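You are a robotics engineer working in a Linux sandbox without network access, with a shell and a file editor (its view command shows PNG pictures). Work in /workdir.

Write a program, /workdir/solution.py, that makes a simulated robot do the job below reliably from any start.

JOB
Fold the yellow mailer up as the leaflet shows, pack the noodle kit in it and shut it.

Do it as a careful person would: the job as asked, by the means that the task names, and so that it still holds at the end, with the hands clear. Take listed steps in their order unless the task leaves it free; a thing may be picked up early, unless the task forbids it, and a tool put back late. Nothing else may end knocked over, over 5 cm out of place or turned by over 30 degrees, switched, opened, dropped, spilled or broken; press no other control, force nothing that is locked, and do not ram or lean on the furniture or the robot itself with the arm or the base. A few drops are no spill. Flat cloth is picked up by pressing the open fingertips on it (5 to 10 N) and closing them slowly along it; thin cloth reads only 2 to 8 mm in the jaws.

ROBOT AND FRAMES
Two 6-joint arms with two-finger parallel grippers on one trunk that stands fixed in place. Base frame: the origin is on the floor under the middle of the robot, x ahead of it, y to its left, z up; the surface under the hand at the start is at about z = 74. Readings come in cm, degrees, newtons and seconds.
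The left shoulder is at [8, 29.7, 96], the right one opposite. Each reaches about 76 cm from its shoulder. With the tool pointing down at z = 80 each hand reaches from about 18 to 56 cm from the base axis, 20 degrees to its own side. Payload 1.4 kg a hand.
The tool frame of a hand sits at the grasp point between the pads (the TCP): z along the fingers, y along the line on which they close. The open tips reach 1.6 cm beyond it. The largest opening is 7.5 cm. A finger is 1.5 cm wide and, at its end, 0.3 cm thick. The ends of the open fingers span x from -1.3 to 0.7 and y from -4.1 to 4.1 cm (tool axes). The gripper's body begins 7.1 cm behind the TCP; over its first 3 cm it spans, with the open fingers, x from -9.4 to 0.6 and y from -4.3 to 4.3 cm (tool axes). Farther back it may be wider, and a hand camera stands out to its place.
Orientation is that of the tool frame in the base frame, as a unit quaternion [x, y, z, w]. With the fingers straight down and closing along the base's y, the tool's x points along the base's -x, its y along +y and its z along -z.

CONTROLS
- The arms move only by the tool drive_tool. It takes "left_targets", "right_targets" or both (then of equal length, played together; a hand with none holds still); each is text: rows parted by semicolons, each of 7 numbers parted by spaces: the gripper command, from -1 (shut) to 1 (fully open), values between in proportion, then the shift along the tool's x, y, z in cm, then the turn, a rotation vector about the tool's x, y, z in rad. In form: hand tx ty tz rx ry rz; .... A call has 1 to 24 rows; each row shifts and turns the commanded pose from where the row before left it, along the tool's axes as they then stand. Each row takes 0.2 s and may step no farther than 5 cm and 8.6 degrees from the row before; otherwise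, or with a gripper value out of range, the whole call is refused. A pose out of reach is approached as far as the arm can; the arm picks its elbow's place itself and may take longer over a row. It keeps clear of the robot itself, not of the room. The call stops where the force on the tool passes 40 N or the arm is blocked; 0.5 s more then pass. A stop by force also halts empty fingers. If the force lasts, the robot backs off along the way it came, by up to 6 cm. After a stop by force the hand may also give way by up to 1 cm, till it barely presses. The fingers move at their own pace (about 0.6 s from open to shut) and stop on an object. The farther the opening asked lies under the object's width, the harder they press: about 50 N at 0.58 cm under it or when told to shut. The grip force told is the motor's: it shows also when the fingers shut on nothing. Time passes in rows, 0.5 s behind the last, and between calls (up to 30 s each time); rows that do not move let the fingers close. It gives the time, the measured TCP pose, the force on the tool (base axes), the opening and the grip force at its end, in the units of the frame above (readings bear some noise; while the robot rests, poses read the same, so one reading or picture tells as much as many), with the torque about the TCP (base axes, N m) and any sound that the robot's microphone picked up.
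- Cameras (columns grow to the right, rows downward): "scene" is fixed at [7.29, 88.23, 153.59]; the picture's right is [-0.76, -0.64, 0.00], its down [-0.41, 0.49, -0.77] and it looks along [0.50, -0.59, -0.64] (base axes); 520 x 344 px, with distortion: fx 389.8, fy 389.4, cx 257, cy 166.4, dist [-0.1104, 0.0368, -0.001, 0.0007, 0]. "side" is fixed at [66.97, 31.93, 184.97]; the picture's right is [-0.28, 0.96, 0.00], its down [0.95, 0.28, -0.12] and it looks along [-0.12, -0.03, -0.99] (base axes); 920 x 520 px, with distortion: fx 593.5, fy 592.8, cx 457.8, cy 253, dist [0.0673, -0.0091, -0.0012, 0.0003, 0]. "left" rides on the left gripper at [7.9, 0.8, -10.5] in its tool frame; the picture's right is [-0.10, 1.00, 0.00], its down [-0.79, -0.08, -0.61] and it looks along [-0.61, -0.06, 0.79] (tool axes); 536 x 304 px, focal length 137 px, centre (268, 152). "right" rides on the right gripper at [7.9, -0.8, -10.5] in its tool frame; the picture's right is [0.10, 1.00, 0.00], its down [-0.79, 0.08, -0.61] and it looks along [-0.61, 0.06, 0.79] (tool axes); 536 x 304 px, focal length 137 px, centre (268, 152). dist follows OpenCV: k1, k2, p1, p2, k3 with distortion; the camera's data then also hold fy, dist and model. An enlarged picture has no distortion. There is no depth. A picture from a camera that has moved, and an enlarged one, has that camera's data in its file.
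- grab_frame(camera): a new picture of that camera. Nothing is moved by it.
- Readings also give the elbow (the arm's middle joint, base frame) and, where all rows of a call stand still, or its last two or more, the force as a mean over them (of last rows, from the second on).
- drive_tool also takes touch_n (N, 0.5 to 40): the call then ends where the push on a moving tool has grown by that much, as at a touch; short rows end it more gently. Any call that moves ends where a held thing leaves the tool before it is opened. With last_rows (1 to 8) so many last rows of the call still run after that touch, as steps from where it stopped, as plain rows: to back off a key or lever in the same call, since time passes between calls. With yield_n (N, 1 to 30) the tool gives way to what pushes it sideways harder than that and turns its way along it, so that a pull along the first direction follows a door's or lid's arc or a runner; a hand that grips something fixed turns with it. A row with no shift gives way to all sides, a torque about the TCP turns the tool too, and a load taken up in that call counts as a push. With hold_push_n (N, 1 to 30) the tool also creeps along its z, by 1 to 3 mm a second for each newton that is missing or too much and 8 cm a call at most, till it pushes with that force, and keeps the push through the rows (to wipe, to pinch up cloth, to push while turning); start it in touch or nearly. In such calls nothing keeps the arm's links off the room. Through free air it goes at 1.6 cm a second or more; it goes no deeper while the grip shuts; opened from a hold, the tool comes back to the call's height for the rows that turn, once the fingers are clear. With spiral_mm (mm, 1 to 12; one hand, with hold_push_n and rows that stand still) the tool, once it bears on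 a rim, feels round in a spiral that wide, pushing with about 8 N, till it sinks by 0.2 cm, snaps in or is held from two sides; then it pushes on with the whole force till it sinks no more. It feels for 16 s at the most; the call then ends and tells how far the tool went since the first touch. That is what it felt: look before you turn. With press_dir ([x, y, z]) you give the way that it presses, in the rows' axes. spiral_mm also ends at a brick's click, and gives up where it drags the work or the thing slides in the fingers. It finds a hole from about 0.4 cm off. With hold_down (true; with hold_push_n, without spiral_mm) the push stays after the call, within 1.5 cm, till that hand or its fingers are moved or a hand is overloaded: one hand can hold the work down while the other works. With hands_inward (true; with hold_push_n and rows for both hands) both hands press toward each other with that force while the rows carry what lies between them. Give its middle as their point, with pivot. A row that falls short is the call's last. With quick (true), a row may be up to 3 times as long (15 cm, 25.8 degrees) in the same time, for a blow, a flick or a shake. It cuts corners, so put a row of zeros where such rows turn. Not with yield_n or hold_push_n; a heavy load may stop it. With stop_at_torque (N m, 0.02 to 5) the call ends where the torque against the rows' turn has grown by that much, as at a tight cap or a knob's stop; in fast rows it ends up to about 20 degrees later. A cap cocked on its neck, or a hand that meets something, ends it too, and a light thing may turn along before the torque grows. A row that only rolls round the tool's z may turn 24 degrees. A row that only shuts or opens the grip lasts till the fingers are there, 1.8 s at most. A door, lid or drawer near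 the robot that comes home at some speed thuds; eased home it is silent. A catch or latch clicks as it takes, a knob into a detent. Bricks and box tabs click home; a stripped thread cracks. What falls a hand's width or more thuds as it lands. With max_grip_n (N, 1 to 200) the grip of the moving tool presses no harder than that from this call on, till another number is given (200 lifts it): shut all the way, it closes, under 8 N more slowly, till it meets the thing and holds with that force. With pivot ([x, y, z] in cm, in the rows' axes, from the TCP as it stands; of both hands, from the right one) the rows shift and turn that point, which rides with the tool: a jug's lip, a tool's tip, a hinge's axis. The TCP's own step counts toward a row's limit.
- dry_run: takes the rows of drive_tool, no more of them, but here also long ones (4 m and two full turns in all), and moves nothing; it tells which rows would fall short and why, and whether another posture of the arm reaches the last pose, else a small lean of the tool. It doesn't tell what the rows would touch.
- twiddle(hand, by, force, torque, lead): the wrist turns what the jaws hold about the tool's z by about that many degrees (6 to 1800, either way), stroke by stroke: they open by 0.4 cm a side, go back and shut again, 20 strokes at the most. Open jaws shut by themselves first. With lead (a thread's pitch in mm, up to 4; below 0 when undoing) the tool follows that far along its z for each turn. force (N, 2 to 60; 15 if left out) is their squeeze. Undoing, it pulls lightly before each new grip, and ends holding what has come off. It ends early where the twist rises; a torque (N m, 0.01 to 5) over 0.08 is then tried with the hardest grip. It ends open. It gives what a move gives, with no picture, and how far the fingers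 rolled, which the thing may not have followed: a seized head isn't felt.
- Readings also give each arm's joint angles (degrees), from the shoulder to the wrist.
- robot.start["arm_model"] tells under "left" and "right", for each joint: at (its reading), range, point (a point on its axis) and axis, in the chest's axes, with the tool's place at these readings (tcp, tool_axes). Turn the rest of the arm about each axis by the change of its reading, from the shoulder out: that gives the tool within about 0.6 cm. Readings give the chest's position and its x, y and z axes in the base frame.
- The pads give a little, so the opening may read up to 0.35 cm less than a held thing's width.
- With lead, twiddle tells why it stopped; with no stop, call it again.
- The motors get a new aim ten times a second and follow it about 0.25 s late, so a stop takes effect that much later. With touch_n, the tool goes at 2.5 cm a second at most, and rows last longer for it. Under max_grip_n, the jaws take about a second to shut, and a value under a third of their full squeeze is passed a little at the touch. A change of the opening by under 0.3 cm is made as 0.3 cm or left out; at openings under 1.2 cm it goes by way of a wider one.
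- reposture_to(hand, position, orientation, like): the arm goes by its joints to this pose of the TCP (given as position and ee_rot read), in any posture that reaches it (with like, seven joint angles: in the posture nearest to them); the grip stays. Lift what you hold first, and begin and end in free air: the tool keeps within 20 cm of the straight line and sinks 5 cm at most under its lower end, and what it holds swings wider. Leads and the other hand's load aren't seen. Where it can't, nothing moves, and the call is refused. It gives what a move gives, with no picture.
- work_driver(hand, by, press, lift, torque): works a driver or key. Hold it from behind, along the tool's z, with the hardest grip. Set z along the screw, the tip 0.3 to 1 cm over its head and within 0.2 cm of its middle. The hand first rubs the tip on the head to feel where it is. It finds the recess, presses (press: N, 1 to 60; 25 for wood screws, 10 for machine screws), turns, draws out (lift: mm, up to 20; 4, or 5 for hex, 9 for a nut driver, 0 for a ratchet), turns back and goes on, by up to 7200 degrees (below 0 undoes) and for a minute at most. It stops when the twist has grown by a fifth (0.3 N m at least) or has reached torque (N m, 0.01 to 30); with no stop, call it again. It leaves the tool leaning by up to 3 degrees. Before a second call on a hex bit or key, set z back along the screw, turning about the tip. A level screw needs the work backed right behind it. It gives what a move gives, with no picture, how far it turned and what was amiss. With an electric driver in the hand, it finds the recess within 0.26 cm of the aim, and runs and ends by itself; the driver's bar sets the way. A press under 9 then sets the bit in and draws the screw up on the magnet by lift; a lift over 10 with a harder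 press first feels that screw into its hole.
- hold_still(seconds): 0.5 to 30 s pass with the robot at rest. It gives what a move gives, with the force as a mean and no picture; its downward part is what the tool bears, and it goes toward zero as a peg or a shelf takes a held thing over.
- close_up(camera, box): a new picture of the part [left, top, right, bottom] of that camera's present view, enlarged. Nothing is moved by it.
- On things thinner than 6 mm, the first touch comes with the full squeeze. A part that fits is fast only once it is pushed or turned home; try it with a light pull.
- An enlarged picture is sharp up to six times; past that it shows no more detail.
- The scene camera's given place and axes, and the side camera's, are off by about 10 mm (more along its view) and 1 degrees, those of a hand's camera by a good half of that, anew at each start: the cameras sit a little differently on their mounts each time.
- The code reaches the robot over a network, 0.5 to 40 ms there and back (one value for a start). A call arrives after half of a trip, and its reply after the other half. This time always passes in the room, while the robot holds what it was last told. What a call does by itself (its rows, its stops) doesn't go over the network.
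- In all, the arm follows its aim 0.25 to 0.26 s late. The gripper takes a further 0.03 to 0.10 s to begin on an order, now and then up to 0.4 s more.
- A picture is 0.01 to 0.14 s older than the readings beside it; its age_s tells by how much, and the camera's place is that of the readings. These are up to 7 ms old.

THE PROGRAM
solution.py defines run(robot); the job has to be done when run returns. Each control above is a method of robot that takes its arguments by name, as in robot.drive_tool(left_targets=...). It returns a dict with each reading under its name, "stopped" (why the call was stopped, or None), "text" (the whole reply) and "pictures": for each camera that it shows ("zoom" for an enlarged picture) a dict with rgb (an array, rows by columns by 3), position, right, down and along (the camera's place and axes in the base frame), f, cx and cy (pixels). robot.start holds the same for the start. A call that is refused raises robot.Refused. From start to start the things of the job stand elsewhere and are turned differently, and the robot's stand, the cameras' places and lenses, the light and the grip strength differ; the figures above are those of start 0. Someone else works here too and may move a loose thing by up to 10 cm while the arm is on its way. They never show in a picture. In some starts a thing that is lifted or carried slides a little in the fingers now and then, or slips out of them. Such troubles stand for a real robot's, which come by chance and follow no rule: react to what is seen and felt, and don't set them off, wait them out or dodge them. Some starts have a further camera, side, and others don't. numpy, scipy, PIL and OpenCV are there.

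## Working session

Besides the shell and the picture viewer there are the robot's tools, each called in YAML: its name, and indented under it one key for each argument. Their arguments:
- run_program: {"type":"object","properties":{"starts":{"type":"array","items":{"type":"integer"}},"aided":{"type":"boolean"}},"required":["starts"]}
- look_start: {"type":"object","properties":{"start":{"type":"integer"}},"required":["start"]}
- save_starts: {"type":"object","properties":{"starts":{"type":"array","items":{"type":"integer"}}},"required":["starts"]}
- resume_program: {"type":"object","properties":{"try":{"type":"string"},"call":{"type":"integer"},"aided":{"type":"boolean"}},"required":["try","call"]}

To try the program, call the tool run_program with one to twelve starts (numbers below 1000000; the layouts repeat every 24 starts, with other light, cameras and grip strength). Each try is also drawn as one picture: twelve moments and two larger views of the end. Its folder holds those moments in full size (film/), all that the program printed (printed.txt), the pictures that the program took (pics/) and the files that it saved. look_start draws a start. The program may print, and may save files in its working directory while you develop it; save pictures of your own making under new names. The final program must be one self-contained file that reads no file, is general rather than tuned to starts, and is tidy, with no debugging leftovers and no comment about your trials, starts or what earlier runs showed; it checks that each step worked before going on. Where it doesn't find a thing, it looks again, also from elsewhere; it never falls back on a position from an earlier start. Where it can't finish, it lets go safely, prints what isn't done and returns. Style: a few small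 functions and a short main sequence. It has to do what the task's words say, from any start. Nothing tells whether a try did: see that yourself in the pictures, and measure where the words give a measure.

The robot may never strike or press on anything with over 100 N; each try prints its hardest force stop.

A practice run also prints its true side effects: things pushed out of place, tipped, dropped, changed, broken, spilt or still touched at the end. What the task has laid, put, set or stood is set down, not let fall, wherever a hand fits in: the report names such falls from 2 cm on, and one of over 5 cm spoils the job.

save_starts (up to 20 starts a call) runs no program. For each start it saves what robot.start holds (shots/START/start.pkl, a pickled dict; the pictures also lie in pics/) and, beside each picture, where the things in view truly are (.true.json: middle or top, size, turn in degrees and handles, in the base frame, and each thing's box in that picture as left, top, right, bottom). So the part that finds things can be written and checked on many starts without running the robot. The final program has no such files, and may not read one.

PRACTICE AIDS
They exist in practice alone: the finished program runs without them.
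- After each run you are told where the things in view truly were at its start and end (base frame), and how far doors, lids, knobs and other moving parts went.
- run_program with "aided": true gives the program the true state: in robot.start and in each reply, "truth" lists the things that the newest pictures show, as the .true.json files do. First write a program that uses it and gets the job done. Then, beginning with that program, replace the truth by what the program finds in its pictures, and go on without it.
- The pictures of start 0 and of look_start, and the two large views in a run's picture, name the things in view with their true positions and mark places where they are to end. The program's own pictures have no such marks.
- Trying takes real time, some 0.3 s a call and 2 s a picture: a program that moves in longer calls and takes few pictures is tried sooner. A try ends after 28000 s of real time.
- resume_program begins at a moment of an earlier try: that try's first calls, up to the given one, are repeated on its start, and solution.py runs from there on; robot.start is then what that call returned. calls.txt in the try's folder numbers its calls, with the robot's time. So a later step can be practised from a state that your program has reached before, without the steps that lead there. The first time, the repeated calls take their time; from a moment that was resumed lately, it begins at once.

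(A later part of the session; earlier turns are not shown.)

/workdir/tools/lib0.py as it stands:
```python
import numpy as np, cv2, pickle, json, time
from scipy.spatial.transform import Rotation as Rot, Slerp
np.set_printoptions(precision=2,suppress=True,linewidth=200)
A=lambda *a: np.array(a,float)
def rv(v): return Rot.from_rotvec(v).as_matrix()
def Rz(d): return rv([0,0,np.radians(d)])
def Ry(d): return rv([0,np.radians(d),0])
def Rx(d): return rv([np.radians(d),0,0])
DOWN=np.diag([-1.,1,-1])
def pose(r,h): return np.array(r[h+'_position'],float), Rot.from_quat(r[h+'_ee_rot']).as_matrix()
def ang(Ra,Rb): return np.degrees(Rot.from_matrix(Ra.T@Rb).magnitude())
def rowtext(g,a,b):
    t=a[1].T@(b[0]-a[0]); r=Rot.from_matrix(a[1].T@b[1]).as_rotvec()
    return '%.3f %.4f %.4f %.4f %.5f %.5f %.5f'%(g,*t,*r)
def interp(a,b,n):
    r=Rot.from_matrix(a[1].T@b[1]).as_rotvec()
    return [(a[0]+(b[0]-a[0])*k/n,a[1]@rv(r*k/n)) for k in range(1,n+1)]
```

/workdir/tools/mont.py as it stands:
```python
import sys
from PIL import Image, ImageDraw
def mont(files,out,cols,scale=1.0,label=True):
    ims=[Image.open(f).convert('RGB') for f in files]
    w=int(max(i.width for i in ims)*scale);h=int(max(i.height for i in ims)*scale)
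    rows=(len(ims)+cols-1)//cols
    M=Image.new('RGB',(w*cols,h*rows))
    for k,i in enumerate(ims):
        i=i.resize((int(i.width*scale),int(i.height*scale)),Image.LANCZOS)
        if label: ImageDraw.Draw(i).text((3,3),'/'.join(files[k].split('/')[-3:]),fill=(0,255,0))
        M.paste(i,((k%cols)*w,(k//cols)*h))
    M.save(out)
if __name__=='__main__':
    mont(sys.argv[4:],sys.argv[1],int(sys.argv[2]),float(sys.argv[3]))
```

run_program:
  starts: [0]

```text
start 0: the program ran to its end; ended at 37 s after 35 calls; force stops 0; side effects: none; picture: runs/003_start0/film.png
truly, at the start (base frame, cm): yellow mailer middle [39.9, 20.8, 74.1], turned -85.0 degrees; noodle kit middle [71.5, -6.4, 75.9], turned 150.0 degrees; yellow mailer inside top [40.2, 20.8, 74.2], turned -85.0 degrees; yellow mailer front wall middle [30.2, 20.0, 74.1], turned to 0.0 degrees (shut 90.0, open 0.0); yellow mailer left front ear middle [29.2, 33.3, 74.1], turned to -0.0 degrees (shut 90.0, open 0.0); yellow mailer right front ear middle [31.4, 6.7, 74.1], turned to -0.0 degrees (shut 90.0, open 0.0); yellow mailer left outer wall middle [38.7, 34.4, 74.1], turned to 0.0 degrees (shut 90.0, open 0.0); yellow mailer right inner wall middle [41.5, 0.5, 74.1], turned to 0.0 degrees (shut 90.0, open 0.0); yellow mailer left wall top middle [38.5, 37.7, 74.1], turned to 0.0 degrees (shut 90.0, open 0.0); yellow mailer right wall top middle [41.2, 3.8, 74.1], turned to 0.0 degrees (shut 90.0, open 0.0); yellow mailer right outer wall middle [41.0, 7.1, 74.1], turned to 0.0 degrees (shut 90.0, open 0.0); yellow mailer left inner wall middle [38.2, 41.0, 74.1], turned to 0.0 degrees (shut 90.0, open 0.0); yellow mailer back wall middle [49.5, 21.6, 74.1], turned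 to -0.0 degrees (shut 90.0, open 0.0); yellow mailer left back ear middle [48.3, 34.8, 74.1], turned to 0.0 degrees (shut 90.0, open 0.0); yellow mailer right back ear middle [50.5, 8.3, 74.1], turned to 0.0 degrees (shut 90.0, open 0.0); yellow mailer lid middle [59.1, 22.4, 74.1], turned to 0.0 degrees (shut 90.0, open 0.0)
truly, at the end (base frame, cm): yellow mailer middle [39.9, 20.8, 74.1], turned -85.0 degrees; noodle kit middle [71.5, -6.4, 75.9], turned 150.0 degrees; yellow mailer inside top [40.2, 20.8, 74.2], turned -85.0 degrees; yellow mailer tuck flap middle [68.3, 23.1, 74.1], turned to -0.0 degrees (shut 90.0, open 0.0); yellow mailer left lid wing middle [58.3, 34.4, 74.1], turned to 0.0 degrees (shut 90.0, open 0.0); yellow mailer lid middle [59.1, 22.4, 74.1], turned to 0.0 degrees (shut 90.0, open 0.0); yellow mailer left back ear middle [48.3, 34.8, 74.1], turned to 0.0 degrees (shut 90.0, open 0.0); yellow mailer back wall middle [49.5, 21.6, 74.1], turned to -0.0 degrees (shut 90.0, open 0.0); yellow mailer right lid wing middle [60.3, 10.3, 74.1], turned to 0.0 degrees (shut 90.0, open 0.0); leaflet middle [85.5, 53.5, 87.3], turned -94.0 degrees; yellow mailer right back ear middle [50.5, 8.3, 74.1], turned to 0.0 degrees (shut 90.0, open 0.0); yellow mailer left outer wall middle [38.7, 34.4, 74.1], turned to 0.0 degrees (shut 90.0, open 0.0); yellow mailer left wall top middle [38.5, 37.7, 74.1], turned to 0.0 degrees (shut 90.0, open 0.0); yellow mailer right inner wall middle [41.5, 0.5, 74.1], turned to 0.0 degrees (shut 90.0, open 0.0); yellow mailer left inner wall middle [38.2, 41.0, 74.1], turned to 0.0 degrees (shut 90.0, open 0.0); yellow mailer right wall top middle [41.2, 3.8, 74.1], turned to 0.0 degrees (shut 90.0, open 0.0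)
truly, parts that move: yellow mailer front wall turns from 90 (shut) to 0 (open) degrees: 0 at the start, 0 to 0 on the way, 0 at the end; yellow mailer left front ear turns from 90 (shut) to 0 (open) degrees: -0 at the start, -0 to -0 on the way, -0 at the end; yellow mailer right front ear turns from 90 (shut) to 0 (open) degrees: -0 at the start, -0 to -0 on the way, -0 at the end; yellow mailer left outer wall turns from 90 (shut) to 0 (open) degrees: 0 at the start, 0 to 0 on the way, 0 at the end; yellow mailer right inner wall turns from 90 (shut) to 0 (open) degrees: 0 at the start, 0 to 0 on the way, 0 at the end; yellow mailer left wall top turns from 90 (shut) to 0 (open) degrees: 0 at the start, 0 to 0 on the way, 0 at the end; yellow mailer right wall top turns from 90 (shut) to 0 (open) degrees: 0 at the start, 0 to 0 on the way, 0 at the end; yellow mailer right outer wall turns from 90 (shut) to 0 (open) degrees: 0 at the start, 0 to 0 on the way, 0 at the end
  0.13 -0.01] rot [ 0.    0.23 -0.23] F [1.3, -1.0, 1.0] w 7.51 None []
real 0.5900208950042725
 t 12.6 left cmd [45. 25. 90.] err [-0.04  0.02 -0.06] rot [ 0.   -0.23  0.23] F [-2.3, -0.1, -0.4] w 7.51 None []
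real 1.019014596939087
 t 14.2 left cmd [30. 25. 90.] err [ 0.07  0.16 -0.01] rot [ 0.    0.23 -0.23] F [1.4, 0.6, 1.0] w 7.51 None []
real 0.8760507106781006
 t 16.3 left cmd [45. 10. 85.] err [0.01 0.   0.44] rot [-0.23 -0.23 -0.23] F [-2.4, 0.7, -0.4] w 7.51 None []
real 0.29906415939331055
 t 17.0 left cmd [45. 10. 85.] err [ 0.05 -0.02  0.44] rot [-0.34 -0.23 -0.23] F [-1.9, 1.4, -0.6] w 7.51 None []
still t 19.6 left cmd [45. 10. 85.] err [ 0.05 -0.03  0.44] rot [-0.34 -0.23 -0.23] F [-0.9, 1.4, 0.3] w 7.51 None []
{'stopped': None, 'text': 'left hand would fall short: row 1 (row 1: joint 4 at its end (1 is at the shoulder); short by 35.6 cm and 0.0 degrees; no clear posture reaches the last pose from here)', 'left hand would fall short': 'row 1 (row 1: joint 4 at its end (1 is at the shoulder); short by 35.6 cm and 0.0 degrees; no clear posture reaches the last pose from here)', 'pictures': {}}
real 1.2295382022857666
 t 22.5 left cmd [ 68.  30. 100.] err [-0.11 -0.05 -0.04] rot [-0.16  0.49  0.49] F [-2.4, 0.5, 0.8] w 7.51 None []
real 0.3349621295928955
 t 23.3 left cmd [ 68.  30. 100.] err [-0.11 -0.05 -0.04] rot [-0.16  0.49  0.49] F [-1.9, -1.3, 0.7] w 7.51 None []
real 0.4335055351257324
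 t 24.5 left cmd [ 68.  30. 100.] err [-0.01 -0.12  0.11] rot [0.   0.16 0.16] F [-0.9, 0.4, 0.0] w 0.0 None []
real 0.3210153579711914
 t 25.2 left cmd [ 68.  30. 100.] err [-0.01 -0.12  0.12] rot [0.   0.16 0.16] F [-2.0, -0.2, 0.1] w 0.0 None []
real 1.0073559284210205
 t 28.2 left cmd [ 68.  30. 100.] err [0.09 0.   0.01] rot [-0.23 -0.    0.  ] F [0.0, -0.3, 1.4] w 0.0 None []
real 0.28834009170532227
 t 29.0 left cmd [ 68.  30. 100.] err [ 0.09 -0.01  0.01] rot [-0.23 -0.    0.  ] F [0.3, 0.4, 0.9] w 0.0 None []
real 0.38607096672058105
 t 30.2 left cmd [ 68.  30. 100.] err [0.09 0.09 0.05] rot [-0.06 -0.06 -0.06] F [-0.2, -0.1, 0.0] w 7.47 None []
real 0.2616264820098877
 t 30.9 left cmd [ 68.  30. 100.] err [0.09 0.09 0.04] rot [-0.06 -0.06 -0.06] F [-0.3, -0.5, 0.2] w 7.47 None []
real 1.7116646766662598
 t 36.2 left cmd [ 68.  30. 100.] err [0.08 0.11 0.01] rot [0.11 0.34 0.23] F [0.0, -0.1, 0.9] w 7.47 None []
real 0.6376204490661621
 t 36.9 left cmd [ 68.  30. 100.] err [0.08 0.11 0.01] rot [0.11 0.34 0.23] F [-0.5, 0.2, 0.4] w 7.47 None []
```

```bash
cd /workdir; D=$(ls -d runs/* | tail -1); cat $D/printed.txt; ls $D/pics; cat $D/calls.txt | cut -c1-200
```

```text
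real 0.9485094547271729
 t 2.6 right cmd [ 30. -30.  98.] err [-0.14  0.16 -0.45] rot [-0.34 -0.11 -0.34] F [0.1, 0.4, -0.3] w 7.51 None []
time: 2.6
left_position: [30.5, 25.18, 95.13]
left_ee_rot: [0.002, 1.0, 0.001, 0.002]
left_ft_force: [-0.2, -0.5, 0.0]
left_torque: [0.02, 0.02, -0.01]
left_gripper_width: 7.51
left_grip_force: 0.0
left_joint angles: [9.6, 4.8, 0.0, 106.1, 68.9, 90.1, 9.4]
left_elbow: [10.11, 29.28, 122.29]
right_position: [29.86, -29.84, 97.55]
right_ee_rot: [0.003, 1.0, -0.003, 0.001]
right_ft_force: [0.1, 0.4, -0.3]
right_torque: [-0.02, 0.01, -0.01]
right_gripper_width: 7.51
right_grip_force: 0.0
right_joint angles: [0.5, 2.2, 0.0, 103.3, 74.3, 90.3, 0.8]
right_elbow: [9.0, -30.0, 122.41]
right joints allow a turn about the tool's z of: [120.0, -120.0]
chest position: [0.0, -0.01, 95.99]
chest axes: [[1.0, 0.0, 0.0], [0.0, 1.0, 0.0], [0.0, 0.0, 1.0]]
dict_keys(['stopped', 'text', 'time', 'left_position', 'left_ee_rot', 'left_ft_force', 'left_torque', 'left_gripper_width', 'left_grip_force', 'left_joint angles', 'left_elbow', 'right_position', 'right_ee_rot', 'right_ft_force', 'right_torque', 'right_gripper_width', 'right_grip_force', 'right_joint angles', 'right_elbow', "right joints allow a turn about the tool's z of", 'chest position', 'chest axes', 'pictures'])
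real 0.2875044345855713
 t 3.3 right cmd [ 30. -30.  98.] err [-0.14  0.15 -0.45] rot [-0.34 -0.11 -0.46] F [1.3, -0.3, -0.6] w 7.51 None []
real 0.30845141410827637
 t 4.0 right cmd [ 30. -30.  98.] err [-0.15  0.15 -0.45] rot [-0.34 -0.11 -0.46] F [0.9, -0.6, 0.6] w 7.51 None []
real 0.31449103355407715
 t 4.8 right cmd [ 30. -30.  98.] err [-0.15  0.15 -0.45] rot [-0.34 -0.11 -0.46] F [0.8, -0.2, -0.8] w 7.51 None []
real 0.7612771987915039
 t 6.5 left cmd [45. 25. 90.] err [ 0.22 -0.1   0.08] rot [ 0.   -0.23  0.23] F [-2.1, 0.4, -0.9] w 7.51 None []
real 0.9008586406707764
 t 8.0 left cmd [30. 25. 90.] err [0.23 0.02 0.13] rot [ 0.    0.11 -0.23] F [2.1, -1.1, 0.1] w 7.51 None []
real 0.5673928260803223
 t 9.6 left cmd [45. 25. 90.] err [-0.1  -0.18 -0.07] rot [ 0.   -0.11  0.23] F [-2.6, 0.1, -0.5] w 7.51 None []
real 0.5868918895721436
 t 11.1 left cmd [30. 25. 90.] err [ 0.06  0.13 -0.01] rot [ 0.    0.23 -0.23] F [1.3, -1.0, 1.0] w 7.51 None []
real 0.5900208950042725
 t 12.6 left cmd [45. 25. 90.] err [-0.04  0.02 -0.06] rot [ 0.   -0.23  0.23] F [-2.3, -0.1, -0.4] w 7.51 None []
real 1.019014596939087
 t 14.2 left cmd [30. 25. 90.] err [ 0.07  0.16 -0.01] rot [ 0.    0.23 -0.23] F [1.4, 0.6, 1.0] w 7.51 None []
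real 0.8760507106781006
 t 16.3 left cmd [45. 10. 85.] err [0.01 0.   0.44] rot [-0.23 -0.23 -0.23] F [-2.4, 0.7, -0.4] w 7.51 None []
real 0.29906415939331055
 t 17.0 left cmd [45. 10. 85.] err [ 0.05 -0.02  0.44] rot [-0.34 -0.23 -0.23] F [-1.9, 1.4, -0.6] w 7.51 None []
still t 19.6 left cmd [45. 10. 85.] err [ 0.05 -0.03  0.44] rot [-0.34 -0.23 -0.23] F [-0.9, 1.4, 0.3] w 7.51 None []
{'stopped': None, 'text': 'left hand would fall short: row 1 (row 1: joint 4 at its end (1 is at the shoulder); short by 35.6 cm and 0.0 degrees; no clear posture reaches the last pose from here)', 'left hand would fall short': 'row 1 (row 1: joint 4 at its end (1 is at the shoulder); short by 35.6 cm and 0.0 degrees; no clear posture reaches the last pose from here)', 'pictures': {}}
real 1.2295382022857666
 t 22.5 left cmd [ 68.  30. 100.] err [-0.11 -0.05 -0.04] rot [-0.16  0.49  0.49] F [-2.4, 0.5, 0.8] w 7.51 None []
real 0.3349621295928955
 t 23.3 left cmd [ 68.  30. 100.] err [-0.11 -0.05 -0.04] rot [-0.16  0.49  0.49] F [-1.9, -1.3, 0.7] w 7.51 None []
real 0.4335055351257324
 t 24.5 left cmd [ 68.  30. 100.] err [-0.01 -0.12  0.11] rot [0.   0.16 0.16] F [-0.9, 0.4, 0.0] w 0.0 None []
real 0.3210153579711914
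 t 25.2 left cmd [ 68.  30. 100.] err [-0.01 -0.12  0.12] rot [0.   0.16 0.16] F [-2.0, -0.2, 0.1] w 0.0 None []
real 1.0073559284210205
 t 28.2 left cmd [ 68.  30. 100.] err [0.09 0.   0.01] rot [-0.23 -0.    0.  ] F [0.0, -0.3, 1.4] w 0.0 None []
real 0.28834009170532227
 t 29.0 left cmd [ 68.  30. 100.] err [ 0.09 -0.01  0.01] rot [-0.23 -0.    0.  ] F [0.3, 0.4, 0.9] w 0.0 None []
real 0.38607096672058105
 t 30.2 left cmd [ 68.  30. 100.] err [0.09 0.09 0.05] rot [-0.06 -0.06 -0.06] F [-0.2, -0.1, 0.0] w 7.47 None []
real 0.2616264820098877
 t 30.9 left cmd [ 68.  30. 100.] err [0.09 0.09 0.04] rot [-0.06 -0.06 -0.06] F [-0.3, -0.5, 0.2] w 7.47 None []
real 1.7116646766662598
 t 36.2 left cmd [ 68.  30. 100.] err [0.08 0.11 0.01] rot [0.11 0.34 0.23] F [0.0, -0.1, 0.9] w 7.47 None []
real 0.6376204490661621
 t 36.9 left cmd [ 68.  30. 100.] err [0.08 0.11 0.01] rot [0.11 0.34 0.23] F [-0.5, 0.2, 0.4] w 7.47 None []
000_left.json
000_left.png
000_right.json
000_right.png
000_scene.json
000_scene.png
000_side.json
000_side.png
020_zoom.json
020_zoom.png
021_zoom.json
021_zoom.png
025_zoom.json
025_zoom.png
026_zoom.json
026_zoom.png
029_zoom.json
029_zoom.png
030_zoom.json
030_zoom.png
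034_zoom.json
034_zoom.png
035_zoom.json
035_zoom.png
039_zoom.json
039_zoom.png
040_zoom.json
040_zoom.png
041_left.json
041_left.png
1 2.6 s drive_tool
2 3.3 s drive_tool
3 4.0 s drive_tool
4 4.8 s drive_tool
5 6.5 s drive_tool
6 8.0 s drive_tool
7 9.6 s drive_tool
8 11.1 s drive_tool
9 12.6 s drive_tool
10 14.2 s drive_tool
11 16.3 s drive_tool
12 17.0 s drive_tool
13 19.6 s hold_still
14 19.6 s dry_run
15 22.5 s drive_tool
16 23.3 s drive_tool
17 23.3 s close_up
18 23.3 s close_up
19 24.5 s drive_tool
20 25.2 s drive_tool
21 25.2 s close_up
22 25.3 s close_up
23 28.2 s drive_tool
24 29.0 s drive_tool
25 29.0 s close_up
26 29.1 s close_up
27 30.2 s drive_tool
28 30.9 s drive_tool
29 31.0 s close_up
30 31.0 s close_up
31 36.2 s drive_tool
32 36.9 s drive_tool
33 36.9 s close_up
34 37.0 s close_up
35 37.0 s grab_frame
```

```bash
cd /workdir; P=runs/003_start0/pics; python3 tools/mont.py v/a.png 2 1 $P/020_zoom.png $P/025_zoom.png $P/029_zoom.png $P/034_zoom.png $P/039_zoom.png $P/041_left.png;  python3 tools/mont.py v/b.png 3 1 $P/021_zoom.png $P/026_zoom.png $P/030_zoom.png $P/035_zoom.png $P/040_zoom.png; cat $P/029_zoom.json
```

```text
{"position": [66.97, 31.93, 184.97], "right": [-0.2826, 0.9592, 0.0], "down": [0.9522, 0.2806, -0.1208], "along": [-0.1158, -0.0341, -0.9927], "f": 2842.8, "cx": 478.0, "cy": 95.8, "age_s": 0.138}
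```

View /workdir/v/a.png

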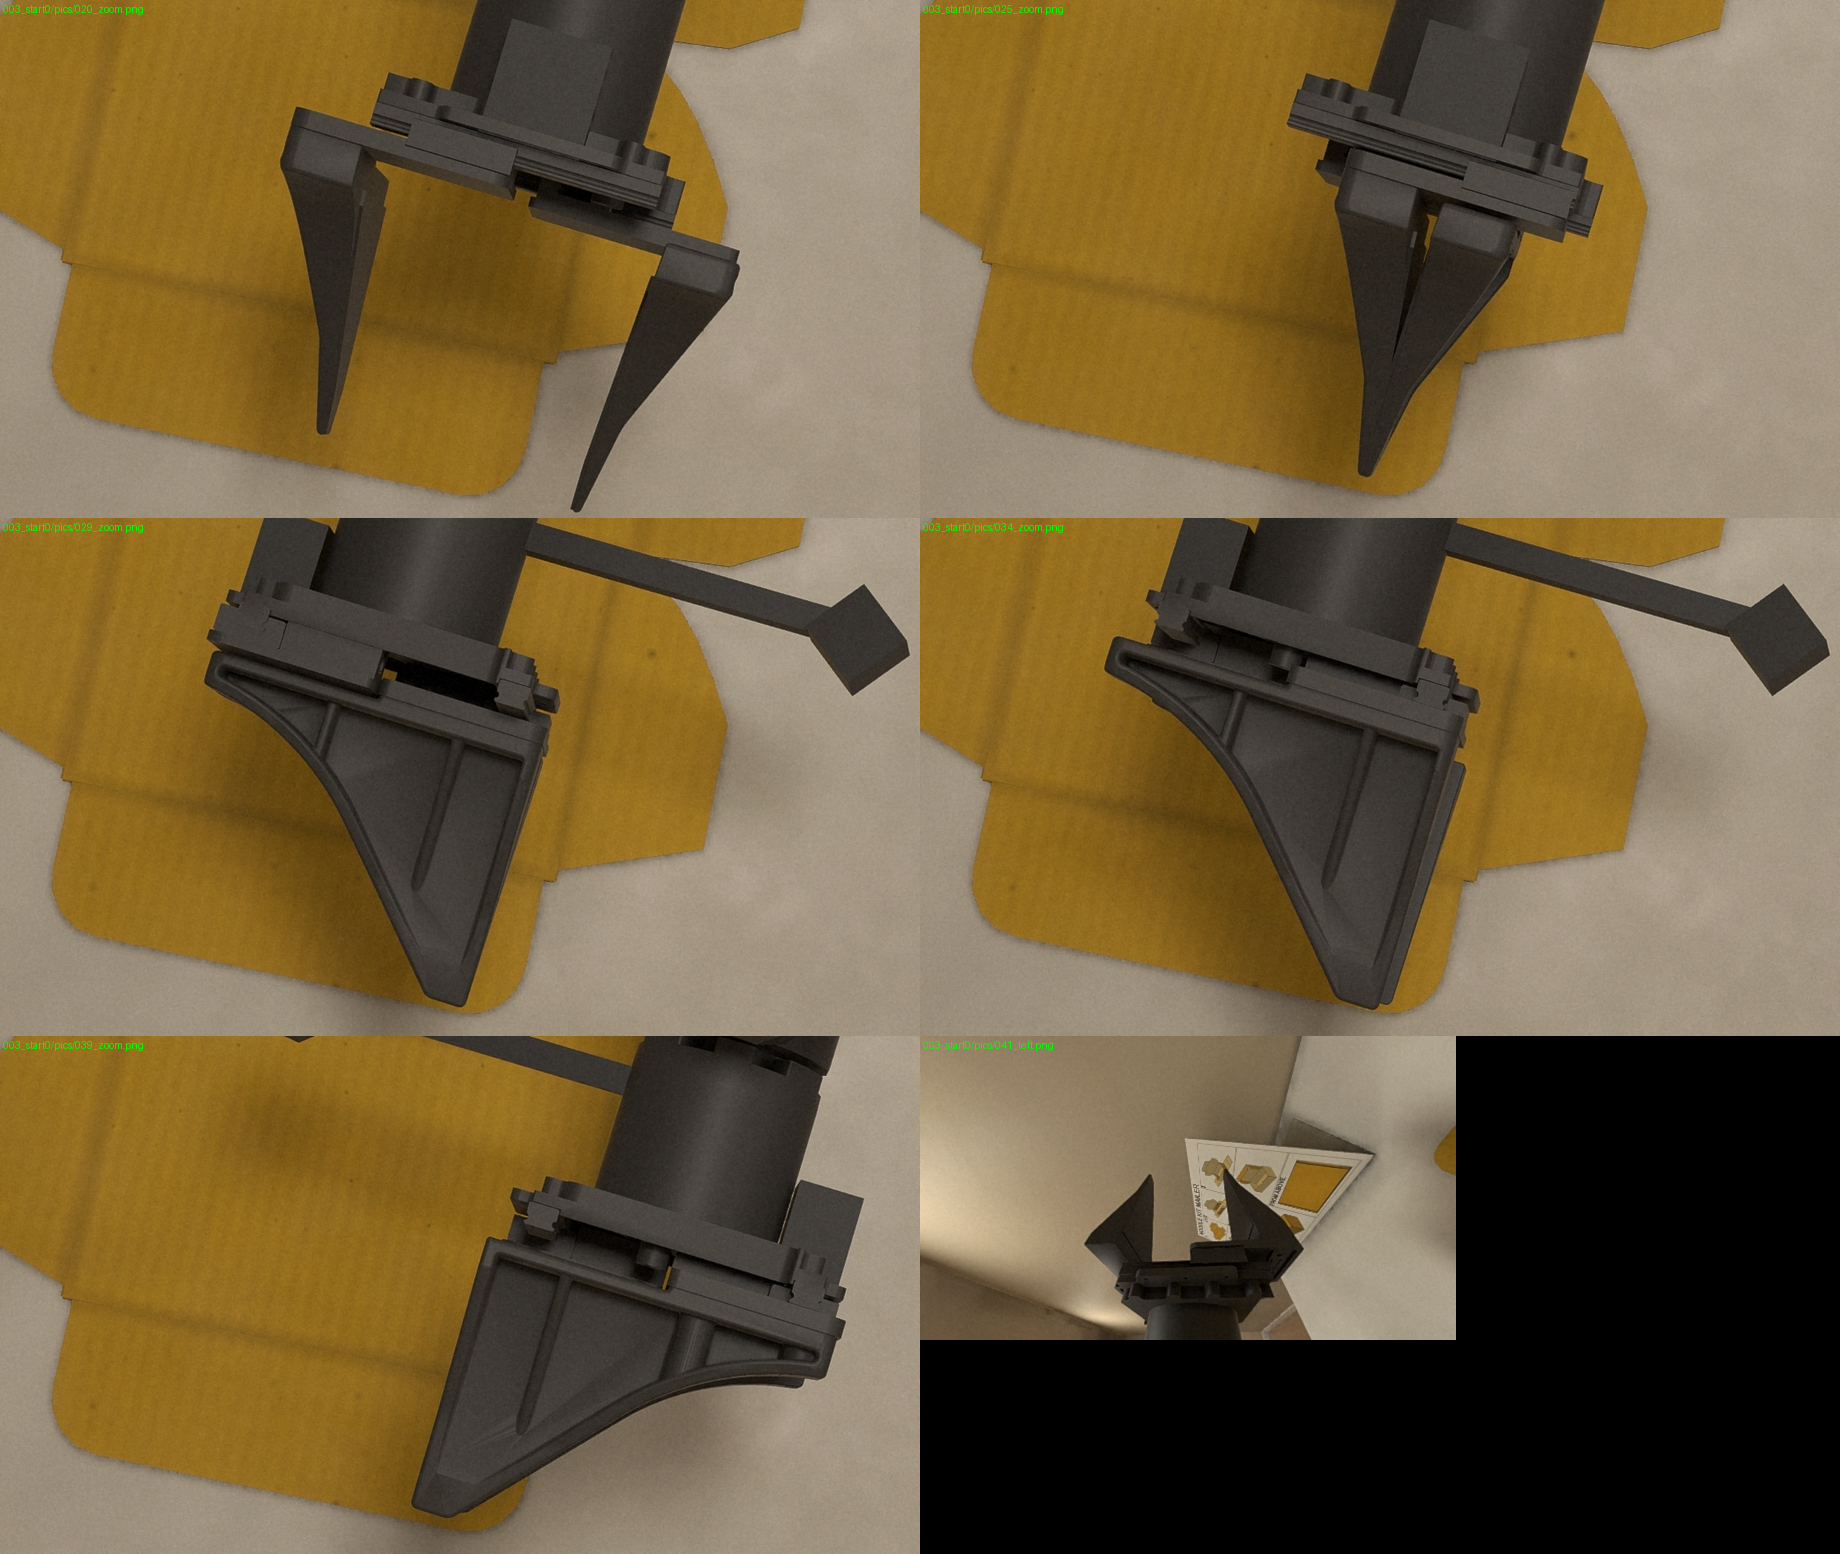

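View /workdir/v/b.png

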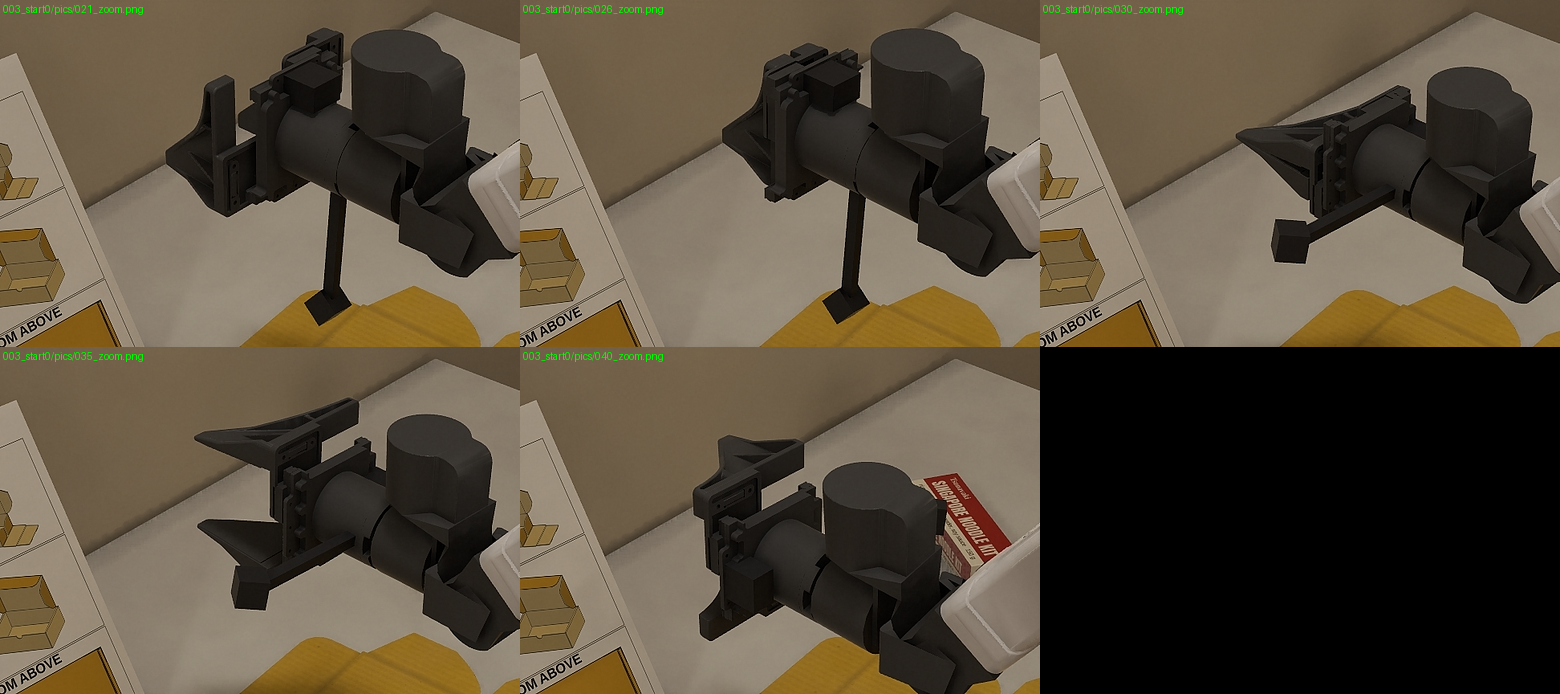

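```bash
cd /workdir; cat > tools/geo.py <<'E'
import json,pickle,numpy as np,glob,collections
np.set_printoptions(precision=2,suppress=True)
D=collections.defaultdict(list)
for i in range(20):
    T={}
    for f in glob.glob(f'shots/{i}/pics/*.true.json'):
        for t in json.load(open(f))['things']: T[t['name']]=t
    m=T['yellow mailer']
    d=np.array(T['yellow mailer left outer wall']['centre'])-T['yellow mailer right outer wall']['centre']
    if 'yellow mailer left inner wall' in T and 'yellow mailer right inner wall' in T:
        d=np.array(T['yellow mailer left inner wall']['centre'])-T['yellow mailer right inner wall']['centre']
    a=np.arctan2(-d[1],-d[0]); R=np.array([[np.cos(a),-np.sin(a)],[np.sin(a),np.cos(a)]])
    for n,t in T.items():
        for k in('centre','pivot','top'):
            if k in t and 'mailer' in n: D[n,k].append(R.T@(np.array(t[k][:2])-m['centre'][:2]))
        if 'handles' in t: D[n,'handle'].append(R.T@(np.array(t['handles'][0][:2])-m['centre'][:2]))
    if 'leaflet' in T: print(T['leaflet'])
for k in sorted(D): print(k,np.mean(D[k],0),np.std(D[k],0),len(D[k]))
E
python3 tools/geo.py
cat > exp.py <<'E'
def run(robot):
    r=robot.start
    cmd={h:pose(r,h) for h in('left','right')}
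    def go(h,p,R,g=1,step=3):
        b=(np.array(p,float),R);a=cmd[h]
        n=int(max(1,np.ceil(np.linalg.norm(b[0]-a[0])/step),np.ceil(ang(a[1],b[1])/8)))
        P=[a]+interp(a,b,n)
        rows=[rowtext(g,P[i],P[i+1]) for i in range(n)]
        for i in range(0,n,24):
            r=robot.drive_tool(**{h+'_targets':';'.join(rows[i:i+24])})
        cmd[h]=b; return r
    go('right',[25,-35,100],DOWN)
    go('left',[15,60,105],Rz(60)@DOWN)
    def zoom(cam,p,half=75):
        c=robot.start['pictures'][cam]; d=np.array(p)-c['position']; z=d@c['along']
        u=c['cx']+c['f']*(d@c['right'])/z; v=c['cy']+c['f']*(d@c['down'])/z
        robot.close_up(camera=cam,box=[int(u-half*1.6),int(v-half*.9),int(u+half*1.6),int(v+half*.9)])
    zoom('side',[48,21,74],170)
    for x in (32,44,56,67):
        for y in (9,33):
            zoom('side',[x,y,74],55)
E
cat tools/lib0.py exp.py > solution.py
```

```text
('yellow mailer', 'centre') [0. 0.] [0. 0.] 20
('yellow mailer back wall', 'centre') [-0.   9.7] [0.04 0.04] 20
('yellow mailer back wall', 'pivot') [-0.    6.61] [0.04 0.04] 20
('yellow mailer front wall', 'centre') [ 0.01 -9.66] [0.04 0.04] 20
('yellow mailer front wall', 'pivot') [-0.01 -6.6 ] [0.04 0.04] 20
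('yellow mailer inside', 'top') [-0.    0.41] [0.03 0.04] 20
('yellow mailer left back ear', 'centre') [-13.3    9.55] [0.05 0.05] 20
('yellow mailer left back ear', 'handle') [-15.74   9.17] [0.05 0.04] 20
('yellow mailer left back ear', 'pivot') [-10.34   9.75] [0.03 0.04] 20
('yellow mailer left front ear', 'centre') [-13.31  -9.56] [0.04 0.05] 19
('yellow mailer left front ear', 'handle') [-15.74  -9.16] [0.05 0.05] 19
('yellow mailer left front ear', 'pivot') [-10.32  -9.75] [0.03 0.04] 19
('yellow mailer left inner wall', 'centre') [-20.32  -0.01] [0.05 0.04] 17
('yellow mailer left inner wall', 'handle') [-22.6   -0.01] [0.04 0.04] 17
('yellow mailer left inner wall', 'pivot') [-17.25   0.01] [0.05 0.05] 17
('yellow mailer left lid wing', 'centre') [-12.11  19.53] [0.05 0.05] 10
('yellow mailer left lid wing', 'handle') [-14.37  20.97] [0.06 0.04] 10
('yellow mailer left lid wing', 'pivot') [-9.74 19.21] [0.05 0.03] 10
('yellow mailer left outer wall', 'centre') [-13.69   0.01] [0.05 0.04] 20
('yellow mailer left outer wall', 'pivot') [-10.59   0.01] [0.04 0.04] 20
('yellow mailer left wall top', 'centre') [-17.02   0.01] [0.04 0.04] 19
('yellow mailer left wall top', 'pivot') [-16.77   0.01] [0.04 0.05] 19
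('yellow mailer lid', 'centre') [-0.01 19.29] [0.05 0.03] 16
('yellow mailer lid', 'pivot') [ 0.   12.82] [0.05 0.04] 16
('yellow mailer right back ear', 'centre') [13.31  9.56] [0.05 0.03] 20
('yellow mailer right back ear', 'handle') [15.74  9.15] [0.05 0.04] 20
('yellow mailer right back ear', 'pivot') [10.34  9.75] [0.04 0.04] 20
('yellow mailer right front ear', 'centre') [13.3  -9.55] [0.04 0.06] 16
('yellow mailer right front ear', 'handle') [15.75 -9.14] [0.04 0.05] 16
('yellow mailer right front ear', 'pivot') [10.34 -9.75] [0.04 0.03] 16
('yellow mailer right inner wall', 'centre') [20.31  0.  ] [0.03 0.04] 14
('yellow mailer right inner wall', 'handle') [22.61 -0.02] [0.03 0.06] 14
('yellow mailer right inner wall', 'pivot') [17.26 -0.  ] [0.05 0.04] 14
('yellow mailer right lid wing', 'centre') [12.14 19.53] [0.04 0.03] 8
('yellow mailer right lid wing', 'handle') [14.36 20.99] [0.04 0.04] 8
('yellow mailer right lid wing', 'pivot') [ 9.78 19.2 ] [0.03 0.05] 8
('yellow mailer right outer wall', 'centre') [13.7   0.01] [0.03 0.04] 20
('yellow mailer right outer wall', 'pivot') [10.59  0.  ] [0.04 0.04] 20
('yellow mailer right wall top', 'centre') [17.02 -0.  ] [0.04 0.05] 16
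('yellow mailer right wall top', 'pivot') [16.77 -0.01] [0.03 0.05] 16
('yellow mailer tuck flap', 'centre') [ 0.02 28.6 ] [0.06 0.02] 5
('yellow mailer tuck flap', 'handle') [ 0.01 30.6 ] [0.06 0.04] 5
('yellow mailer tuck flap', 'pivot') [ 0.01 25.77] [0.04 0.05] 5
```

run_program:
  starts: [0]

```text
start 0: the program ran to its end; ended at 6 s after 11 calls; force stops 0; side effects: none; picture: runs/004_start0/film.png
truly, at the start (base frame, cm): yellow mailer middle [39.9, 20.8, 74.1], turned -85.0 degrees; noodle kit middle [71.5, -6.4, 75.9], turned 150.0 degrees; yellow mailer inside top [40.2, 20.8, 74.2], turned -85.0 degrees; yellow mailer front wall middle [30.2, 20.0, 74.1], turned to 0.0 degrees (shut 90.0, open 0.0); yellow mailer left front ear middle [29.2, 33.3, 74.1], turned to -0.0 degrees (shut 90.0, open 0.0); yellow mailer right front ear middle [31.4, 6.7, 74.1], turned to -0.0 degrees (shut 90.0, open 0.0); yellow mailer left outer wall middle [38.7, 34.4, 74.1], turned to 0.0 degrees (shut 90.0, open 0.0); yellow mailer right inner wall middle [41.5, 0.5, 74.1], turned to 0.0 degrees (shut 90.0, open 0.0); yellow mailer left wall top middle [38.5, 37.7, 74.1], turned to 0.0 degrees (shut 90.0, open 0.0); yellow mailer right wall top middle [41.2, 3.8, 74.1], turned to 0.0 degrees (shut 90.0, open 0.0); yellow mailer right outer wall middle [41.0, 7.1, 74.1], turned to 0.0 degrees (shut 90.0, open 0.0); yellow mailer left inner wall middle [38.2, 41.0, 74.1], turned to 0.0 degrees (shut 90.0, open 0.0); yellow mailer back wall middle [49.5, 21.6, 74.1], turned to -0.0 degrees (shut 90.0, open 0.0); yellow mailer left back ear middle [48.3, 34.8, 74.1], turned to 0.0 degrees (shut 90.0, open 0.0); yellow mailer right back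 ear middle [50.5, 8.3, 74.1], turned to 0.0 degrees (shut 90.0, open 0.0); yellow mailer lid middle [59.1, 22.4, 74.1], turned to 0.0 degrees (shut 90.0, open 0.0)
truly, at the end (base frame, cm): yellow mailer middle [39.9, 20.8, 74.1], turned -85.0 degrees; noodle kit middle [71.5, -6.4, 75.9], turned 150.0 degrees; yellow mailer inside top [40.2, 20.8, 74.2], turned -85.0 degrees; yellow mailer left front ear middle [29.2, 33.3, 74.1], turned to -0.0 degrees (shut 90.0, open 0.0); yellow mailer left inner wall middle [38.2, 41.0, 74.1], turned to 0.0 degrees (shut 90.0, open 0.0); yellow mailer left wall top middle [38.5, 37.7, 74.1], turned to 0.0 degrees (shut 90.0, open 0.0); yellow mailer left outer wall middle [38.7, 34.4, 74.1], turned to 0.0 degrees (shut 90.0, open 0.0)
truly, parts that move: yellow mailer front wall turns from 90 (shut) to 0 (open) degrees: 0 at the start, 0 to 0 on the way, 0 at the end; yellow mailer left front ear turns from 90 (shut) to 0 (open) degrees: -0 at the start, -0 to -0 on the way, -0 at the end; yellow mailer right front ear turns from 90 (shut) to 0 (open) degrees: -0 at the start, -0 to -0 on the way, -0 at the end; yellow mailer left outer wall turns from 90 (shut) to 0 (open) degrees: 0 at the start, 0 to 0 on the way, 0 at the end; yellow mailer right inner wall turns from 90 (shut) to 0 (open) degrees: 0 at the start, 0 to 0 on the way, 0 at the end; yellow mailer left wall top turns from 90 (shut) to 0 (open) degrees: 0 at the start, 0 to 0 on the way, 0 at the end; yellow mailer right wall top turns from 90 (shut) to 0 (open) degrees: 0 at the start, 0 to 0 on the way, 0 at the end; yellow mailer right outer wall turns from 90 (shut) to 0 (open) degrees: 0 at the start, 0 to 0 on the way, 0 at the end
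```

```bash
cd /workdir; cat > tools/rect.py <<'E'
import json,numpy as np,cv2,glob
from PIL import Image
fs=sorted(glob.glob('runs/004_start0/pics/*zoom.png'))
a=np.radians(-85.2);R=np.array([[np.cos(a),-np.sin(a)],[np.sin(a),np.cos(a)]])
s=30
X,Y=np.meshgrid(np.arange(-27*s,27*s)/s,np.arange(36*s,-18*s,-1)/s)
P=np.stack([X,Y],-1)@R.T+[39.9,20.8];P=np.concatenate([P,np.full(X.shape+(1,),74.2)],-1)
out=None
for f in fs:
    c=json.load(open(f[:-3]+'json'));im=np.array(Image.open(f).convert('RGB'))
    d=P-c['position'];z=d@c['along'];u=c['cx']+c['f']*(d@c['right'])/z-.5;v=c['cy']+c['f']*(d@c['down'])/z-.5
    o=cv2.remap(im,u.astype('f4'),v.astype('f4'),cv2.INTER_CUBIC)
    m=(u>2)&(v>2)&(u<im.shape[1]-3)&(v<im.shape[0]-3)
    if out is None: out=o
    else: out[m]=o[m]
Image.fromarray(out).save('v/rect.png')
out=np.clip(out*1.5,0,255).astype('u1')
for k in range(-25,36,5):
    cv2.line(out,((k+27)*s,0),((k+27)*s,2000),(0,0,255),1);cv2.putText(out,str(k),((k+27)*s,20),0,.6,(0,0,255))
    cv2.line(out,(0,(36-k)*s),(2000,(36-k)*s),(0,0,255),1);cv2.putText(out,str(k),(0,(36-k)*s),0,.6,(0,0,255))
Image.fromarray(out).save('v/a.png')
E
python3 tools/rect.py
```

```text
(no output)
```

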